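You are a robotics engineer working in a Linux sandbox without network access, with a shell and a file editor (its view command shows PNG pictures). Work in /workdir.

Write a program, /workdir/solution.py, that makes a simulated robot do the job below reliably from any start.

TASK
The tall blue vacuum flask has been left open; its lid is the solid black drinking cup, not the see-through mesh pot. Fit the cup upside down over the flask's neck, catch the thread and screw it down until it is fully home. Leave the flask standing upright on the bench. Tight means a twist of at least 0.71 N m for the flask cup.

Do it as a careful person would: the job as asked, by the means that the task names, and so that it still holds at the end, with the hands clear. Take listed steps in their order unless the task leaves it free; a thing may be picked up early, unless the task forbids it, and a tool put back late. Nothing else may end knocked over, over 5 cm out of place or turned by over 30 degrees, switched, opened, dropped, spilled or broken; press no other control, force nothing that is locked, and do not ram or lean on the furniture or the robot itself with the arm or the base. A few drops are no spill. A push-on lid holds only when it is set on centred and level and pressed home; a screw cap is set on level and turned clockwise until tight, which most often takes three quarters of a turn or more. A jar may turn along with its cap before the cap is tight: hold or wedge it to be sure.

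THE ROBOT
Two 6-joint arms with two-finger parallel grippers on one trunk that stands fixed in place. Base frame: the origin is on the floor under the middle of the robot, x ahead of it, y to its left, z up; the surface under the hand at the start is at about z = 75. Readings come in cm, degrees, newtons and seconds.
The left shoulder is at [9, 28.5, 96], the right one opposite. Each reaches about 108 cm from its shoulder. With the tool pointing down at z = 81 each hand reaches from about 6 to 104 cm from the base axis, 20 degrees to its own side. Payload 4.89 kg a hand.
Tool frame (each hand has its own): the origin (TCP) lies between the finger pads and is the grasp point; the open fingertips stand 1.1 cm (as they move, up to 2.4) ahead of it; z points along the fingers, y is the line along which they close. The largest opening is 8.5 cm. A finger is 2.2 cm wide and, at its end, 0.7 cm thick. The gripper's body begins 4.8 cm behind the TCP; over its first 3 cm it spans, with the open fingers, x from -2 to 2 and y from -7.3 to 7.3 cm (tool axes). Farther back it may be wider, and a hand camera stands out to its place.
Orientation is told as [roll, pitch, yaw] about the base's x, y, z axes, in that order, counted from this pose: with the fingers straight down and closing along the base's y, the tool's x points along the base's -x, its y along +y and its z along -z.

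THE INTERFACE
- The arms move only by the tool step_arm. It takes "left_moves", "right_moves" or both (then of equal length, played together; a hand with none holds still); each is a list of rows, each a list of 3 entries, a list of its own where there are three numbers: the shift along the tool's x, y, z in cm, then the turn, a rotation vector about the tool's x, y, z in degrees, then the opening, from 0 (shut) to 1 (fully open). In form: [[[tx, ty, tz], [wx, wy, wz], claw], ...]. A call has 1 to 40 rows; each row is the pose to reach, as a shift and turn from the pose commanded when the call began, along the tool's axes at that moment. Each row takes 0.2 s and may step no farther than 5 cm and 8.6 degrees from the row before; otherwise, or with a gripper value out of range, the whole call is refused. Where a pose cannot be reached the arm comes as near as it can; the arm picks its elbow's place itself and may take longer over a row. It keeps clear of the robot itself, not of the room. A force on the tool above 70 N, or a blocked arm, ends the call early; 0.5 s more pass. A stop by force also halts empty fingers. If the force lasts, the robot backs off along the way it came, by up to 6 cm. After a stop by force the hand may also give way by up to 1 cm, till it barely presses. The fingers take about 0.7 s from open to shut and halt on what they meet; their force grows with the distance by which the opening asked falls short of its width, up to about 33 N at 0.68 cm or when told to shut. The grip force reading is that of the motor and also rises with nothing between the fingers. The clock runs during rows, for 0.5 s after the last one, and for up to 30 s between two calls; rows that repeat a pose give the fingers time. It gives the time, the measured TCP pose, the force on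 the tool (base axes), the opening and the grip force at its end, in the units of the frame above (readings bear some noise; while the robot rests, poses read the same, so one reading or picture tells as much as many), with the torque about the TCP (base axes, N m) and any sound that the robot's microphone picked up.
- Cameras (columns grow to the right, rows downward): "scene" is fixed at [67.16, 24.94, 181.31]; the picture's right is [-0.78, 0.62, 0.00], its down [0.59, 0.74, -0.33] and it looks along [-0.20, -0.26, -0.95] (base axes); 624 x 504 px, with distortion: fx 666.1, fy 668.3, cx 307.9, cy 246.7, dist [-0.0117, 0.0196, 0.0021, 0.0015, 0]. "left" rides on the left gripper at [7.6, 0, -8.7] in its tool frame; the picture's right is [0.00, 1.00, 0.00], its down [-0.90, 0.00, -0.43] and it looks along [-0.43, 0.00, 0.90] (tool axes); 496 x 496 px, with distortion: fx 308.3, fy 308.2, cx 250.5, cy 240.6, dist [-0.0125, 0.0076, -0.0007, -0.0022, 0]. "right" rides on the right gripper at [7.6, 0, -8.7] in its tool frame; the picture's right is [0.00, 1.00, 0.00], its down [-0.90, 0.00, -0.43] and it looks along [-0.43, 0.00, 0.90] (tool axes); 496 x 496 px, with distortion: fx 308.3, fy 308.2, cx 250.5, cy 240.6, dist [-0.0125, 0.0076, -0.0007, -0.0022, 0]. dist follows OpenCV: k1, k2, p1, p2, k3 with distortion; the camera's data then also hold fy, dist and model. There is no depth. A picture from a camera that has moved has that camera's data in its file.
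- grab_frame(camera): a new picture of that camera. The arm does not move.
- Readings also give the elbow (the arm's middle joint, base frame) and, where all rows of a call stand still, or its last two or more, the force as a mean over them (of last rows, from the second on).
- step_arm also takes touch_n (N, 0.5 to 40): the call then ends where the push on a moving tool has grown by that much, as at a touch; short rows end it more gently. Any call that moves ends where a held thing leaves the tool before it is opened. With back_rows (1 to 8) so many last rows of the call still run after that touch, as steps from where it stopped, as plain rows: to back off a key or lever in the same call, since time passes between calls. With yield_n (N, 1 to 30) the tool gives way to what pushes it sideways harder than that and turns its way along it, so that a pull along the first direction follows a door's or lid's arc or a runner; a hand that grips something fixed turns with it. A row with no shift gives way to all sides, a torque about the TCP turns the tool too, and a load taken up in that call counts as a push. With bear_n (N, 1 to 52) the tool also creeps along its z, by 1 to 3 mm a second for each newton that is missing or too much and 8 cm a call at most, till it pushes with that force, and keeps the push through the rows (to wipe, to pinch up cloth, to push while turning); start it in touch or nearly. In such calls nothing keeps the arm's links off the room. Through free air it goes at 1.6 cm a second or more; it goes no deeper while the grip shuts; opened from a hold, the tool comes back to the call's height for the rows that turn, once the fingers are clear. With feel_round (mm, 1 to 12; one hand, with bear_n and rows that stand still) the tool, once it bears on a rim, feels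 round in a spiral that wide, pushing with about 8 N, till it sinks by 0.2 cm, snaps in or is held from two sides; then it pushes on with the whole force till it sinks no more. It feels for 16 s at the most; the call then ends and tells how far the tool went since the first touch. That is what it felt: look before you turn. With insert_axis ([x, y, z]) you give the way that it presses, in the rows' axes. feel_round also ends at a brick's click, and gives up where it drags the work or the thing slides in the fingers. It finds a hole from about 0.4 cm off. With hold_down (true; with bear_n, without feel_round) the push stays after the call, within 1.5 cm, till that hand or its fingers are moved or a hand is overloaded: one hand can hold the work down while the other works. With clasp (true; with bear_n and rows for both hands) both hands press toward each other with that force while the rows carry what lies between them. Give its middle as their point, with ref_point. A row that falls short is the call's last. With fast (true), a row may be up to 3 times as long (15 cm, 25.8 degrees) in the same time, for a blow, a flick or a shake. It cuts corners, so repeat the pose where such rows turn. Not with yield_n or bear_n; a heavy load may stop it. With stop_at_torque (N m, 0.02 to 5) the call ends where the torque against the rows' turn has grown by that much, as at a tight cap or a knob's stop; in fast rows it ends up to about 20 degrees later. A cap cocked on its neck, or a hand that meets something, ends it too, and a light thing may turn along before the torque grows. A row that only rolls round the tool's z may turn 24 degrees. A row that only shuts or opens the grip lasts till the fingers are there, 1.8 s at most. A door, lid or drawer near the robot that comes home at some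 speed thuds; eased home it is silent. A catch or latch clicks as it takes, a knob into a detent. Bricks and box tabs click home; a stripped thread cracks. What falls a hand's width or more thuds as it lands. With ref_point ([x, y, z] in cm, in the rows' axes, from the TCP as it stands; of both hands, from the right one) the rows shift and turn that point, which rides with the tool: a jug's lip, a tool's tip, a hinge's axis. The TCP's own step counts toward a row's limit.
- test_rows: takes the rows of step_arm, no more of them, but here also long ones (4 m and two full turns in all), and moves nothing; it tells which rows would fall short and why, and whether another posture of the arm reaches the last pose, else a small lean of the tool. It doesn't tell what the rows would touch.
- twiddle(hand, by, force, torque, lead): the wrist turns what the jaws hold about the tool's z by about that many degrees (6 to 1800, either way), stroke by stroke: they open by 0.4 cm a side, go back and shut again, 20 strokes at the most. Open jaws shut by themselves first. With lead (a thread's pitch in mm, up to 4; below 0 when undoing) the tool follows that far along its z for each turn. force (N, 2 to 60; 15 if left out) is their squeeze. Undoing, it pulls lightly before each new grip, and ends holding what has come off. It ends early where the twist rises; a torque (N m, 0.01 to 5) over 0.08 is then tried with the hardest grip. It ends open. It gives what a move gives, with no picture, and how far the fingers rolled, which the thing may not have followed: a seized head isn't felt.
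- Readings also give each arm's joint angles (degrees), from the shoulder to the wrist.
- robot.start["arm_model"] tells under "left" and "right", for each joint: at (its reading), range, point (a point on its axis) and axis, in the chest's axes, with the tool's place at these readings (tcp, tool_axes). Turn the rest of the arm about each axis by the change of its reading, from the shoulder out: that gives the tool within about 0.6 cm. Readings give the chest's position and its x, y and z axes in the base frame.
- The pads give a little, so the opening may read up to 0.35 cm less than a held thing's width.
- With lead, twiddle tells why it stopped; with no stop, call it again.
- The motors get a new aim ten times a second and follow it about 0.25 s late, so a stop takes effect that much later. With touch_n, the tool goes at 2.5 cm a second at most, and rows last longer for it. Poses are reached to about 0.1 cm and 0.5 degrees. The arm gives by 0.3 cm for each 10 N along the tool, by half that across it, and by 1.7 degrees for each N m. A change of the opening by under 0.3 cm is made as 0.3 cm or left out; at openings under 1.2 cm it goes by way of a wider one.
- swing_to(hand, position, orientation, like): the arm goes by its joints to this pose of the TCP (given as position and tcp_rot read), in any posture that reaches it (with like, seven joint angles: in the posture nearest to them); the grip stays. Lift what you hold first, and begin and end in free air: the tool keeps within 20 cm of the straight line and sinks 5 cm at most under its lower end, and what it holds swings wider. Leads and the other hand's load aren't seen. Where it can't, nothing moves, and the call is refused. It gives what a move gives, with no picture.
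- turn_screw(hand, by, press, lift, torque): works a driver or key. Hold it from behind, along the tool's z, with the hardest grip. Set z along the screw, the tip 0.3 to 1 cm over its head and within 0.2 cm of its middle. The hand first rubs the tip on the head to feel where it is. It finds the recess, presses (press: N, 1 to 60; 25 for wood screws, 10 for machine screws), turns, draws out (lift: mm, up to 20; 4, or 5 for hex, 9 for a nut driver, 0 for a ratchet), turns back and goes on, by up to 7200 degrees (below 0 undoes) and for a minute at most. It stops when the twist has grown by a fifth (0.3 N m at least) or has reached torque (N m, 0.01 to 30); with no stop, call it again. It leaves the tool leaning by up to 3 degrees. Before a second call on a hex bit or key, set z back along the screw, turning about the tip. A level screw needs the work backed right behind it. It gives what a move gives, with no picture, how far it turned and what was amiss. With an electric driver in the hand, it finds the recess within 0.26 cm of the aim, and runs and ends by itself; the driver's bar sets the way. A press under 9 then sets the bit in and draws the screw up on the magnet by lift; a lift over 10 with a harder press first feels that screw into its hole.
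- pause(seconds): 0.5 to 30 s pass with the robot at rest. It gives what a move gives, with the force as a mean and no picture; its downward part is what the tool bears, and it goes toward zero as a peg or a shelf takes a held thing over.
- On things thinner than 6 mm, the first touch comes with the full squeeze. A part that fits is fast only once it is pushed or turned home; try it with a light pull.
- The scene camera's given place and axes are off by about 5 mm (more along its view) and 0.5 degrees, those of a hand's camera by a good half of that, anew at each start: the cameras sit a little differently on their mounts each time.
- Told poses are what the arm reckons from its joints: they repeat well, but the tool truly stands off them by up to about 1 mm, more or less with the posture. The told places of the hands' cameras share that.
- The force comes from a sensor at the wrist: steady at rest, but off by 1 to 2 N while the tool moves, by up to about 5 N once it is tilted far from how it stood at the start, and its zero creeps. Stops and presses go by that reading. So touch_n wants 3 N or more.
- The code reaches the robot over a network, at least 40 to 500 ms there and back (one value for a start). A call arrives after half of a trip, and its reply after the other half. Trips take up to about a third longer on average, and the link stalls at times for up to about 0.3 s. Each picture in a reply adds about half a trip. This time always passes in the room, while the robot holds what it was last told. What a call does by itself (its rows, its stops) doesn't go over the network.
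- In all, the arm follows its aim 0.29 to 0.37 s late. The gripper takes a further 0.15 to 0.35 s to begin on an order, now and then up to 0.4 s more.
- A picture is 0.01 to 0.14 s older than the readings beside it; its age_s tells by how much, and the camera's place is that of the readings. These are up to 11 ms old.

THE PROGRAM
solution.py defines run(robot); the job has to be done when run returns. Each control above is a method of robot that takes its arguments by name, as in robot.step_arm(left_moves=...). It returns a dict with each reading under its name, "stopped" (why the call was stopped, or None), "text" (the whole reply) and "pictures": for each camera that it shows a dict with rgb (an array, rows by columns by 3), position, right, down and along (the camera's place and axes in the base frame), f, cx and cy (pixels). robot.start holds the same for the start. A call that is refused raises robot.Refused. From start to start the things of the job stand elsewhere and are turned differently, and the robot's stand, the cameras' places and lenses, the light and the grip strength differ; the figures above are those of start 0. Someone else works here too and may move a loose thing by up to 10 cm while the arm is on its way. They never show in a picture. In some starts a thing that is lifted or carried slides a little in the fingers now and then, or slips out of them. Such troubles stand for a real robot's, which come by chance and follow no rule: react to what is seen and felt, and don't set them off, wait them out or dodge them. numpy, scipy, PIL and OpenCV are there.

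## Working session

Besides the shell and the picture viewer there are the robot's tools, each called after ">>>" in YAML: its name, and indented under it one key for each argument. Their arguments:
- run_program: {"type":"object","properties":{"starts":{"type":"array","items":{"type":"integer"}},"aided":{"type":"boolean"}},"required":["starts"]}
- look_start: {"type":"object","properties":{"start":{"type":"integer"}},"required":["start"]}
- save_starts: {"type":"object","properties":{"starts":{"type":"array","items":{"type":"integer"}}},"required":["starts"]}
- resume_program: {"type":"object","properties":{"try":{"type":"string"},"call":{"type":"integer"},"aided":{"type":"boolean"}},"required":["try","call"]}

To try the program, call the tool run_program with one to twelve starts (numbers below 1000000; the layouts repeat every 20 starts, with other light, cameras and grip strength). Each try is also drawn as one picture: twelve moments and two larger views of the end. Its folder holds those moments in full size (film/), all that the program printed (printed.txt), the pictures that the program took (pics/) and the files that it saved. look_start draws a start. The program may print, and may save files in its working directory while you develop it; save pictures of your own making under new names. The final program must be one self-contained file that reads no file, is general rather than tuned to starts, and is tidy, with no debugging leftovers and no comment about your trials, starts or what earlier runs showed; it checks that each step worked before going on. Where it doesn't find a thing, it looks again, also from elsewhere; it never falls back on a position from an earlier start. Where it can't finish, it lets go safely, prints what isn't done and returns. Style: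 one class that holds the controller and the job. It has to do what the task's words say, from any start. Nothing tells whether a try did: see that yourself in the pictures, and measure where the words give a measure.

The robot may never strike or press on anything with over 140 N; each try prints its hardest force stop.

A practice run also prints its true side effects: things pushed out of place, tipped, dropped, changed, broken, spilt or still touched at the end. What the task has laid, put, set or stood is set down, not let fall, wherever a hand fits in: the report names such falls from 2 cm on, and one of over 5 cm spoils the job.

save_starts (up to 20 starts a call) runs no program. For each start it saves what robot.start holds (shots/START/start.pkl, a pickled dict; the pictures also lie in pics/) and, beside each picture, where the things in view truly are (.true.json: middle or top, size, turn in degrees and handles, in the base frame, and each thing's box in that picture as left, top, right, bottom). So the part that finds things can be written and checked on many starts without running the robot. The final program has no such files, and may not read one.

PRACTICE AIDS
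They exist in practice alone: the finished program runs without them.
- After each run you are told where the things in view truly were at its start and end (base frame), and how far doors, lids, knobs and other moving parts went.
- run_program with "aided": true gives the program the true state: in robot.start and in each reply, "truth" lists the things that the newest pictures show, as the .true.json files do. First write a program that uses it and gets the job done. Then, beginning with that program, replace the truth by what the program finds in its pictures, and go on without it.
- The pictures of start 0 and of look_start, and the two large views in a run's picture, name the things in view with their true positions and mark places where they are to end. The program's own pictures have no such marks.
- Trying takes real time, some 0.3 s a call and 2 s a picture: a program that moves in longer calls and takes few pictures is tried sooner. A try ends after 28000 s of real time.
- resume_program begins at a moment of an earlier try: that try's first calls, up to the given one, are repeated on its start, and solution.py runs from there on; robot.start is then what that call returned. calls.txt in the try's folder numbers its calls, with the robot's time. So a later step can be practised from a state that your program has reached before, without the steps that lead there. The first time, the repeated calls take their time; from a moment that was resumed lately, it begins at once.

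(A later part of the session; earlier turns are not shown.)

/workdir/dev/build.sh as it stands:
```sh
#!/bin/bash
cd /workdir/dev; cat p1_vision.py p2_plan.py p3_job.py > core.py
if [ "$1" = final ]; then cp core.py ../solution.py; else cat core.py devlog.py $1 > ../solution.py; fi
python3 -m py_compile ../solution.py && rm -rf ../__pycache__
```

```bash
cd /workdir/dev; cat devlog.py; cat slip.py; cat v.py; ls ../runs
```

```text
# ======== development logging only
import pickle as _pk, traceback as _tb
class Dev(FlaskJob):
    def __init__(s, robot):
        super().__init__(robot); s.T={}; s.L=[]; s.tag=''; s.n=0; s.qs=[]; s.watch(robot.start)
    def p(s,*a):
        print('%5.1f'%s.state['time_s'],*[np.round(x,2).tolist() if isinstance(x,(np.ndarray,float,np.floating)) else x for x in a])
    def watch(s,rep):
        for t in rep.get('truth',[]):
            if 'size' not in t: continue
            o=s.T.get(t['name']); s.T[t['name']]=t
            if o and np.linalg.norm(np.subtract(o['centre'],t['centre']))>.3 and not (t['name']=='flask cup' and any(v is CUP for v in s.holding.values())):
                s.p('MOVED',s.tag,t['name'],o['centre'],t['centre'],t['tilt'])
    def step(s,hand,rows,**o):
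        try: return super().step(hand,rows,**o)
        finally:
            s.watch(s.state); st=s.state['stopped']
            if st and 'as much as was asked' not in st and 'amount asked' not in st: s.p('STOP',s.tag,st[:110])
            if 'heard' in s.state['text']: s.p('SOUND',s.state['text'].split('heard')[1].split('\n')[0])
    def look(s,c):
        r=s.robot; keep={}
        class P:
            def grab_frame(_,**k):
                keep['r']=r.grab_frame(**k); return keep['r']
        s.robot=P()
        try: v=super().look(c)
        finally: s.robot=r
        s.watch(keep['r'])
        s.L.append(dict(tag=s.tag,cam=c,pic=keep['r']['pictures'][c],truth=keep['r'].get('truth'),pose={h:s.pose(h) for h in HANDS},width={h:s.width(h) for h in HANDS},mount=s.mounts[c].copy(),flask=s.flask,cup=s.cup and (s.cup.origin,s.cup.axes),n=s.n))
        return v
    def err(s,name,p):
        t=s.T.get(name); return (np.array(p)-t['centre'])[:2] if t else np.array(p)[:2]
    def confirm(s,view,thing,origin,leeway,axes=np.eye(3)):
        f=fit_finely([view],thing,origin,axes)
        s.qs.append('%.2f/%.2f'%(f.quality,np.linalg.norm(f.origin-origin)))
        return super().confirm(view,thing,origin,leeway,axes)
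    def cupinfo(s,c):
        t=s.T.get('flask cup')
        return [middle_of(c),c.axes[:,2],'q',float(c.quality)]+(['true',t['centre'],t['yaw'],t['tilt']] if t else [])
    def sight_mouth(s,view):
        m=super().sight_mouth(view); p,a=s.pose(s.turner); t=s.T.get('flask cup')
        s.qs.append('mouth%s'%np.round(m,2)+(' true%s tilt %s'%(np.round((t['centre']-UP*3.3-p)@a,2),t['tilt']) if t else '')); return m
    def spin(s,angles,**o):
        r=super().spin(angles,**o); s.qs.append('%.0f:%.2f'%(r,s.twist())); return r
def _wrap(name,info):
    def f(s,*a,**k):
        old=(s.tag,getattr(s,'qs',[])); s.tag=name; s.qs=[]; r=None; s.n+=1
        try:
            r=getattr(FlaskJob,name)(s,*a,**k); return r
        finally:
            try: s.p(name,*[x for x in a if isinstance(x,(str,np.ndarray))],*info(s,r),*s.qs)
            except Exception as e: s.p(name,'?',*s.qs)
            s.tag,s.qs=old
    setattr(Dev,name,f)
_F=lambda s,r:[s.err('vacuum flask',s.flask)]
for _n,_i in dict(inspect_cup=lambda s,r:s.cupinfo(r),inspect_flask=_F,plan_hold=lambda s,r:[r[0],r[1]],hold_flask=lambda s,r:_F(s,r)+[s.width(s.holder)],
    plan_grasp=lambda s,r:[r.hand,r.azimuth,r.lean,float(r.cost),r.ready,r.swing],pick_cup=lambda s,r:[s.width('left'),s.width('right')],take_cup=lambda s,r:[],pass_cup=lambda s,r:[s.width('right')],set_down=lambda s,r:[s.T.get('flask cup',{}).get('centre')],
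    aim_cup=_F,seat_cup=lambda s,r:[s.mouth_height()],screw_cup=lambda s,r:[r,s.mouth_height()],capped=lambda s,r:[r]).items(): _wrap(_n,_i)
def run(robot):
    j=Dev(robot)
    try: j.run()
    finally:
        j.p('end'); _pk.dump(j.L,open('log.pkl','wb'))


# ======== dev: emulated slip of the cup, once a run
_take=Dev.take_cup
def _slip(s):
    _take(s)
    if getattr(s,'slipped',0): return
    s.slipped=1
    rng=np.random.default_rng(int(abs(s.robot.start['right_position'][0]*100+s.robot.start['pictures']['scene']['position'][0]*1000))+SEED)
    h=s.turner; p,a=s.pose(h); u=rng.uniform(0,.5)
    s.move(h,at_height(p+(s.flask-p)*u,rng.uniform(106,108)),turn(heading(rng.uniform(0,360))*rng.uniform(8,35))@a)
    s.let_go(h); s.state=s.robot.pause(seconds=2); s.move(h,at_height(s.pose(h)[0],108),a); s.look('scene'); s.p('DROP',s.T.get('flask cup'))
    raise RuntimeError('emulated slip')
Dev.take_cup=_slip
SEED=0
from core import *; import pickle,sys
def load(r): return pickle.load(open(f'/workdir/runs/{r}/log.pkl','rb'))
def ev(e,hide_all=True):
    v=make_view(e['pic'],e['mount'],1. if e['cam']=='scene' else .2)
    for h in HANDS: hide_gripper(v,*e['pose'][h],e['width'][h])
    return v
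def tr(e,n):
    for t in e['truth'] or []:
        if t['name']==n: return t
def pic(v,f=None,thing=None,sc=1):
    im=v.rgb[:,:,::-1].clip(0,255).astype(np.uint8).copy(); im[v.clear<.5,2]=120
    im=cv2.resize(im,None,fx=sc,fy=sc,interpolation=cv2.INTER_CUBIC)
    if f:
        l,n=outline(v,thing,f.origin,f.axes)
        if len(l):
            for p in project(v,f.origin+l@f.axes.T): cv2.circle(im,tuple(((p+.5)*sc-.5).round().astype(int)),1,(0,255,255),-1)
        for e in f.edges:
            if e.view is v:
                for p in e.pixels: cv2.circle(im,tuple(((p+.5)*sc-.5).round().astype(int)),1,(0,0,255),-1)
    return im
def maps(v): return (np.dstack([v.maps['blue'],v.maps['bench'],v.maps['black']])*255).astype(np.uint8)
def sheet(ims,cols,out='/workdir/dev/t.png',h=440):
    ims=[cv2.resize(i,(int(i.shape[1]*h/i.shape[0]),h),interpolation=cv2.INTER_AREA) for i in ims]
    rows=[np.hstack(ims[i:i+cols]) for i in range(0,len(ims),cols)]; w=max(r.shape[1] for r in rows)
    cv2.imwrite(out,np.vstack([np.pad(r,((0,0),(0,w-r.shape[1]),(0,0))) for r in rows]))
002_start0
003_start0
004_start0
005_start0
006_start0
007_start0
008_start1
008_start13
008_start2
008_start3
008_start4
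008_start5
008_start6
008_start7
008_start8
008_start9
009_start2
010_start2
011_start0
012_start21
012_start27
012_start29
012_start32
012_start34
012_start37
013_start21
014_start32
015_start40
015_start42
015_start45
015_start50
```

```bash
cd /workdir/runs; for s in 40 42 45; do echo == $s; cut -c1-230 015_start$s/printed.txt; done; ls 015_start40; head -5 015_start40/calls.txt
```

```text
== 40
 19.2 inspect_flask right [0.03, 0.02] 0.89/0.62 0.98/0.59 0.88/0.49
 34.9 inspect_flask left [0.09, -0.01] 0.98/0.90 0.91/0.61 0.92/0.76
 58.0 inspect_cup [60.17, -7.63, 75.0] [60.02, -6.99, 78.3] [0.0, 0.0, 1.0] q 0.91 true [60.0, -7.0, 78.3] 90.0 0
 58.0 plan_grasp right 50 0 0.01 True None
 58.0 plan_hold -100.0 False
 79.5 hold_flask [0.08, -0.01] 7.36 0.98/0.12 0.99/0.07 0.96/0.05
 79.5 plan_grasp right 50 0 0.01 True None
 98.3 pick_cup 7.36 7.36 0.80/0.08 0.64/0.07 0.84/0.13
102.1 take_cup mouth[0.05 0.   3.82] true[0.05 0.02 3.83] tilt 0
105.2 MOVED  flask cup [61.5, -0.9, 107.2] [72.4, 4.8, 78.7] 90
105.2 MOVED  white tub lid [80.0, 5.0, 82.9] [81.1, 4.6, 82.9] 0
105.2 MOVED  white parts tub [80.0, 5.0, 79.0] [81.1, 4.6, 79.0] 0
105.2 SOUND : thud
109.4 DROP {'name': 'flask cup', 'centre': [72.4, 4.8, 78.7], 'size': [7.4, 7.2, 6.6], 'yaw': -177.0, 'tilt': 90, 'foot_top_z': [74.2, 83.2]}
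Setback: emulated slip.
145.8 inspect_flask right [0.04, 0.01] 0.87/0.62 0.97/0.49 0.82/0.54
161.6 inspect_flask left [0.08, -0.02] 0.97/0.52 0.95/0.55 0.94/0.56
182.7 inspect_cup [48.62, 8.35, 75.0] [47.92, 9.08, 78.3] [0.0, 0.0, 1.0] q 0.29 true [72.4, 4.8, 78.7] -177.0 90
206.6 inspect_cup [72.96, 5.16, 75.0] [72.46, 4.84, 78.7] [-0.06, 1.0, 0.0] q 0.55 true [72.4, 4.8, 78.7] -177.0 90
206.6 plan_grasp left 93.24 0 0.84 False 90.0
222.8 MOVED pick_cup flask cup [72.4, 4.8, 78.7] [72.1, 4.8, 78.7] 90
222.8 pick_cup 8.56 8.52 0.82/0.10 0.76/0.01 0.63/0.05
Setback: something stands in the way to the cup.
252.3 inspect_flask right [0.03, 0.02] 0.89/0.57 0.93/0.52 0.89/0.62
267.9 inspect_flask left [0.08, -0.02] 0.98/0.82 0.94/0.54 0.95/0.55
289.1 inspect_cup [48.62, 8.35, 75.0] [47.9, 9.07, 78.3] [0.0, 0.0, 1.0] q 0.31 true [72.1, 4.8, 78.7] -177.0 90
312.6 inspect_cup [72.13, 4.1, 75.0] [72.16, 4.81, 78.7] [-0.06, 1.0, 0.0] q 0.61 true [72.1, 4.8, 78.7] -177.0 90
312.6 plan_grasp right 273.43 -30 1.05 False None
328.4 pick_cup 8.52 8.56 0.85/0.08 0.70/0.08 0.70/0.05
Setback: something stands in the way to the cup.
357.9 inspect_flask right [0.04, 0.02] 0.87/0.78 0.98/0.50 0.88/0.60
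373.7 inspect_flask left [0.09, -0.01] 0.97/0.54 0.95/0.57 0.90/0.73
396.1 inspect_cup [48.61, 8.35, 75.0] [47.91, 9.02, 78.3] [0.0, 0.0, 1.0] q 0.35 true [72.1, 4.8, 78.7] -177.0 90
420.9 inspect_cup [72.57, 5.01, 75.0] [72.15, 4.82, 78.7] [-0.05, 1.0, 0.0] q 0.57 true [72.1, 4.8, 78.7] -177.0 90
420.9 plan_grasp left 363.04 0 1.15 False None
440.9 pick_cup 8.52 8.52 0.72/0.07 0.74/0.04 0.61/0.04
Setback: the left arm fell short of its aim.
470.8 inspect_flask right [0.03, 0.0] 0.88/0.58 0.98/0.49 0.85/0.61
486.9 inspect_flask left [0.1, -0.02] 0.97/0.50 0.95/0.55 0.91/0.59
509.3 inspect_cup [48.64, 8.37, 75.0] [47.94, 9.07, 78.3] [0.0, 0.0, 1.0] q 0.31 true [72.1, 4.8, 78.7] -177.0 90
533.8 inspect_cup [72.5, 5.1, 75.0] [72.15, 4.84, 78.7] [-0.06, 1.0, 0.0] q 0.6 true [72.1, 4.8, 78.7] -177.0 90
533.8 plan_grasp left 363.67 0 1.21 False None
555.3 pick_cup 6.65 8.52 0.76/0.08 0.76/0.03 0.62/0.03
578.9 set_down left [44.8, -11.1, 78.7]
602.3 inspect_flask right [0.06, 0.02] 0.89/0.72 0.94/0.53 0.86/0.66
618.2 inspect_flask left [0.09, -0.01] 0.97/0.55 0.94/0.59 0.94/0.74
640.2 inspect_cup [48.62, 8.35, 75.0] [47.94, 9.12, 78.3] [0.0, 0.0, 1.0] q 0.28 true [44.8, -11.1, 78.7] -129.0 90
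663.5 inspect_cup [44.73, -11.06, 75.0] [44.78, -11.09, 78.7] [-0.78, 0.63, 0.0] q 0.89 true [44.8, -11.1, 78.7] -129.0 90
663.5 plan_grasp left 321.22 0 0.41 False None
686.1 pick_cup 7.25 8.52 0.77/0.10 0.71/0.03 0.73/0.08
711.5 set_down left [44.1, -12.4, 78.7]
735.3 inspect_flask right [0.03, 0.04] 0.91/0.58 0.96/0.57 0.88/0.60
751.4 inspect_flask left [0.1, -0.01] 0.98/0.53 0.93/0.57 0.92/0.71
773.4 inspect_cup [48.61, 8.35, 75.0] [47.92, 9.06, 78.3] [0.0, 0.0, 1.0] q 0.34 true [44.1, -12.4, 78.7] -38.0 90
796.4 inspect_cup [44.01, -13.02, 75.0] [44.05, -12.39, 78.7] [-0.62, -0.79, 0.0] q 0.88 true [44.1, -12.4, 78.7] -38.0 90
796.4 plan_grasp left -128.13 0 0.28 False 90.0
818.4 pick_cup 7.28 8.52 0.94/0.09 0.84/0.02 0.99/0.04
843.9 pass_cup 7.28
864.2 set_down right [45.0, -10.9, 78.3]
887.9 inspect_flask right [0.03, 0.02] 0.92/0.52 0.94/0.65 0.81/0.65
903.9 inspect_flask left [0.09, -0.02] 0.98/0.54 0.93/0.58 0.93/0.56
927.5 inspect_cup [45.18, -11.53, 75.0] [45.05, -10.9, 78.3] [0.0, 0.0, 1.0] q 0.92 true [45.0, -10.9, 78.3] 150.0 0
927.5 plan_grasp right 80 0 0.0 True None
927.5 plan_hold -100.0 False
950.2 hold_flask [0.05, -0.01] 7.36 0.98/0.02 1.00/0.02 0.96/0.01
950.2 plan_grasp right 80 0 0.0 True None
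969.0 pick_cup 7.36 7.32 0.96/0.05 0.90/0.04 0.90/0.03
972.9 take_cup mouth[0.02 0.   3.84] true[ 0.05 -0.    3.89] tilt 0
979.5 aim_cup [-0.02, 0.02] mouth[ 0.08 -0.    3.58] true[0.03 0.03 3.81] tilt 0
986.2 seat_cup 20.59
1034.5 screw_cup 1.04 19.81 200:0.06 136:-0.36 3:0.31 4:0.54 4:0.76 3:0.84 3:1.03
1045.3 capped True
Done: the cup is screwed home on the flask with 1.04 N m.
1064.4 end
== 42
 21.1 inspect_flask right [-0.0, 0.02] 0.88/0.80 0.89/0.68 0.72/0.52
 38.3 inspect_flask left [-0.0, 0.04] 0.69/0.77 0.63/0.69 0.78/0.82
 63.5 inspect_cup [55.1, -7.06, 75.0] [54.97, -6.96, 78.3] [0.0, 0.0, 1.0] q 0.86 true [55.0, -7.0, 78.3] 90.0 0
 63.5 plan_grasp right 50 0 0.01 True None
 63.5 plan_hold -100.0 False
 86.3 hold_flask [-0.08, 0.03] 7.2 0.98/0.02 0.98/0.00 1.00/0.01
 86.3 plan_grasp right 50 0 0.01 True None
106.2 pick_cup 7.2 7.36 0.77/0.12 0.60/0.02 0.76/0.14
110.3 take_cup mouth[-0.04 -0.    3.79] true[-0.04 -0.03  3.83] tilt 0
113.9 MOVED  flask cup [55.9, -0.1, 107.2] [40.7, -2.2, 78.7] 90
113.9 SOUND : thud
118.6 MOVED  flask cup [40.7, -2.2, 78.7] [38.9, -2.2, 78.7] 90
118.6 DROP {'name': 'flask cup', 'centre': [38.9, -2.2, 78.7], 'size': [7.4, 7.2, 6.6], 'yaw': 180.0, 'tilt': 90, 'foot_top_z': [73.6, 83.8]}
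Setback: emulated slip.
157.4 inspect_flask right [0.03, -0.03] 0.99/0.79 0.94/0.60 0.89/0.62
174.2 inspect_flask left [0.0, -0.0] 0.98/0.84 0.88/0.57 0.96/0.43
197.2 inspect_cup [44.53, 9.27, 75.0] [42.85, 9.16, 78.3] [0.0, 0.0, 1.0] q 0.27 true [38.9, -2.2, 78.7] 180.0 90
221.8 inspect_cup [38.91, -2.97, 75.0] [38.91, -2.19, 78.7] [0.0, 1.0, 0.0] q 0.85 true [38.9, -2.2, 78.7] 180.0 90
221.8 plan_grasp left 89.8 0 0.26 False 90.0
243.2 pick_cup 7.24 8.53 0.97/0.06 0.80/0.05 0.75/0.05
274.0 pass_cup 6.12
284.4 MOVED set_down flask cup [41.0, -11.2, 109.5] [45.2, -6.0, 78.3] 180
284.4 set_down right [45.2, -6.0, 78.3]
Setback: the cup slipped from the right hand.
317.0 inspect_flask right [0.02, 0.0] 0.94/0.75 0.98/0.66 0.90/0.55
334.0 inspect_flask left [0.0, -0.01] 0.99/0.81 0.90/0.54 0.97/0.55
356.7 inspect_cup [44.56, 9.24, 75.0] [42.83, 9.13, 78.3] [0.0, 0.0, 1.0] q 0.29 true [45.2, -6.0, 78.3] 114.0 180
380.8 inspect_cup [45.11, -6.66, 75.0] [45.23, -5.99, 78.3] [0.0, 0.0, -1.0] q 0.76 true [45.2, -6.0, 78.3] 114.0 180
380.8 plan_grasp left 20 0 0.25 False 180.0
404.5 pick_cup 7.36 8.48 0.87/0.08 0.81/0.05 0.75/0.07
413.0 MOVED pass_cup flask cup [45.1, -6.0, 105.9] [59.6, -5.5, 78.3] 0
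413.0 pass_cup 8.48
Setback: the cup slipped from the left hand.
442.8 inspect_flask right [0.02, -0.02] 0.99/0.60 0.95/0.69 0.85/0.55
460.1 inspect_flask left [0.02, -0.03] 0.91/0.78 0.89/0.54 0.96/0.56
486.4 inspect_cup [59.63, -5.54, 75.0] [59.57, -5.49, 78.3] [0.0, 0.0, 1.0] q 0.77 true [59.6, -5.5, 78.3] 66.0 0
486.4 plan_grasp right 40 0 0.01 True None
486.4 plan_hold -105.0 False
511.2 hold_flask [0.01, -0.03] 7.24 0.98/0.10 1.00/0.08 1.00/0.05
511.2 plan_grasp right 40 0 0.01 True None
532.2 pick_cup 7.24 7.2 0.82/0.02 0.67/0.13 0.83/0.14
536.3 take_cup mouth[-0.02  0.    3.8 ] true[-0.02  0.05  3.84] tilt 0
544.4 aim_cup [-0.0, -0.01] mouth[ 0.12 -0.    4.43] true[0.04 0.03 4.57] tilt 0
552.5 STOP seat_cup stopped in row 5 (right hand): it sank and bears again, or is held from two sides; the commanded pose is now t
555.0 seat_cup 20.43
604.4 screw_cup 1.05 19.87 200:0.06 138:-0.42 2:0.46 4:0.41 4:0.57 4:0.81 3:0.85 3:1.05
615.9 capped True
Done: the cup is screwed home on the flask with 1.05 N m.
636.2 end
== 45
 19.6 inspect_flask right [0.05, -0.05] 0.91/0.76 0.93/0.59 0.85/0.61
 36.2 inspect_flask left [0.03, -0.05] 0.89/0.61 0.80/0.62 0.77/0.54
 59.8 inspect_cup [55.07, -7.21, 75.0] [55.04, -7.07, 78.3] [0.0, 0.0, 1.0] q 0.81 true [55.0, -7.0, 78.3] 90.0 0
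 59.8 plan_grasp right 50 0 0.01 True None
 59.8 plan_hold -100.0 False
 82.0 hold_flask [0.01, -0.04] 7.2 0.95/0.05 0.98/0.02 1.00/0.04
 82.0 plan_grasp right 50 0 0.01 True None
101.1 pick_cup 7.2 7.36 0.65/0.14 0.65/0.01 0.72/0.19
105.0 take_cup mouth[ 0.1  -0.    3.79] true[0.06 0.02 3.78] tilt 0
108.2 MOVED  flask cup [54.9, -6.9, 107.5] [49.0, 5.4, 78.3] 180
108.2 MOVED  pen pot [43.0, 9.0, 79.9] [42.9, 9.9, 79.9] 0
Setback: the cup slipped from the right hand.
146.8 inspect_flask right [0.08, -0.08] 0.93/0.67 1.00/0.51 0.84/0.61
162.9 inspect_flask left [0.05, -0.05] 0.99/0.74 0.89/0.55 0.86/0.55
187.7 inspect_cup [48.59, 4.28, 75.0] [49.13, 5.38, 78.3] [0.0, 0.0, -1.0] q 0.52 true [49.0, 5.4, 78.3] -51.0 180
187.7 plan_grasp left 20 15 0.37 False 195.0
202.8 pick_cup 8.52 8.48 0.57/0.04 0.55/0.08 0.58/0.09
Setback: something stands in the way to the cup.
232.2 inspect_flask right [0.08, -0.08] 0.94/0.65 1.00/0.58 0.85/0.54
248.4 inspect_flask left [0.07, -0.05] 1.00/0.74 0.87/0.55 0.90/0.58
270.4 inspect_cup [42.99, 9.7, 75.0] [42.69, 9.87, 78.3] [0.0, 0.0, 1.0] q 0.31 true [49.0, 5.4, 78.3] -51.0 180
294.2 inspect_cup [48.59, 4.26, 75.0] [49.11, 5.34, 78.3] [0.0, 0.0, -1.0] q 0.5 true [49.0, 5.4, 78.3] -51.0 180
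294.2 plan_grasp left 170 -15 0.39 False 165.0
318.4 pick_cup 7.36 8.48 0.78/0.03 0.81/0.03 0.77/0.01
320.8 MOVED  pen pot [42.9, 9.9, 79.9] [42.1, 10.1, 79.9] 0
347.1 pass_cup 7.36
357.8 MOVED set_down flask cup [44.5, -7.3, 112.1] [35.1, -21.1, 78.3] 180
357.8 set_down right [35.1, -21.1, 78.3]
Setback: the cup slipped from the right hand.
387.1 inspect_flask right [0.07, -0.06] 0.91/0.57 0.99/0.55 0.86/0.52
403.6 inspect_flask left [0.07, -0.07] 0.98/0.78 0.88/0.75 0.91/0.57
426.4 inspect_cup [42.1, 9.86, 75.0] [41.97, 10.14, 78.3] [0.0, 0.0, 1.0] q 0.33 true [35.1, -21.1, 78.3] -175.0 180
449.9 inspect_cup [35.09, -20.4, 75.0] [35.14, -21.11, 78.3] [0.0, 0.0, -1.0] q 0.66 true [35.1, -21.1, 78.3] -175.0 180
449.9 plan_grasp left 60 0 0.26 False 180.0
474.4 pick_cup 7.24 8.52 0.85/0.03 0.82/0.06 0.71/0.04
503.7 pass_cup 7.2
520.0 MOVED set_down flask cup [44.2, -7.6, 78.7] [44.0, -8.0, 78.3] 0
527.3 set_down right [44.0, -8.0, 78.3]
551.5 inspect_flask right [0.06, -0.07] 0.94/0.64 1.00/0.58 0.85/0.59
568.3 inspect_flask left [0.07, -0.06] 0.98/0.49 0.87/0.58 0.92/0.58
592.4 inspect_cup [43.66, -8.36, 75.0] [44.05, -8.03, 78.3] [0.0, 0.0, 1.0] q 0.85 true [44.0, -8.0, 78.3] 108.0 0
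592.4 plan_grasp right 90 0 0.0 True None
592.4 plan_hold -120.0 False
615.1 hold_flask [0.02, -0.03] 7.32 0.97/0.02 0.93/0.02 0.94/0.02
615.1 plan_grasp right 90 0 0.0 True None
634.8 pick_cup 7.32 7.32 0.88/0.07 0.90/0.03 0.94/0.02
638.7 take_cup mouth[ 0.04 -0.    3.74] true[0.03 0.05 3.83] tilt 0
645.3 aim_cup [0.07, -0.03] mouth[ 0.15 -0.    3.62] true[-0.01 -0.02  3.78] tilt 0
652.1 seat_cup 20.51
707.1 screw_cup 0.98 19.88 200:0.08 138:-0.42 2:0.44 3:0.62 4:0.78 2:0.91 3:0.86 4:0.73 3:0.57 3:0.46 3:0.38 3:0.63 2:0.96
720.1 capped True
Done: the cup is screwed home on the flask with 0.98 N m.
740.0 end
calls.txt
film
film.png
log.pkl
pics
printed.txt
solution.py
1 0.1 s grab_frame
2 0.3 s grab_frame
3 0.5 s grab_frame
4 2.7 s step_arm
5 5.9 s step_arm
```

View /workdir/start0/pics/000_scene.png

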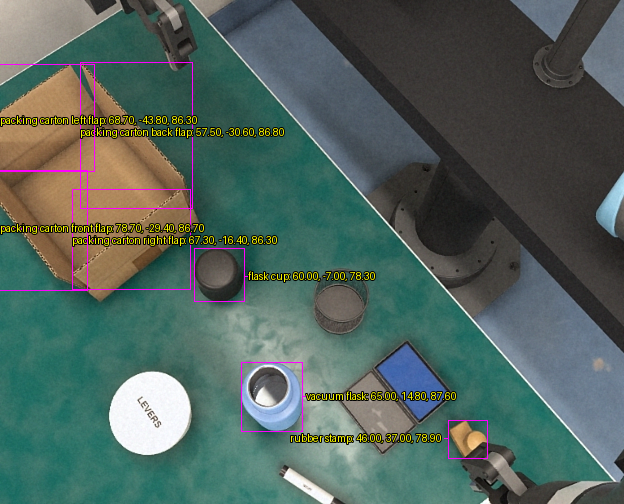

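```bash
cd /workdir/dev; ./build.sh
```

```text
(no output)
```

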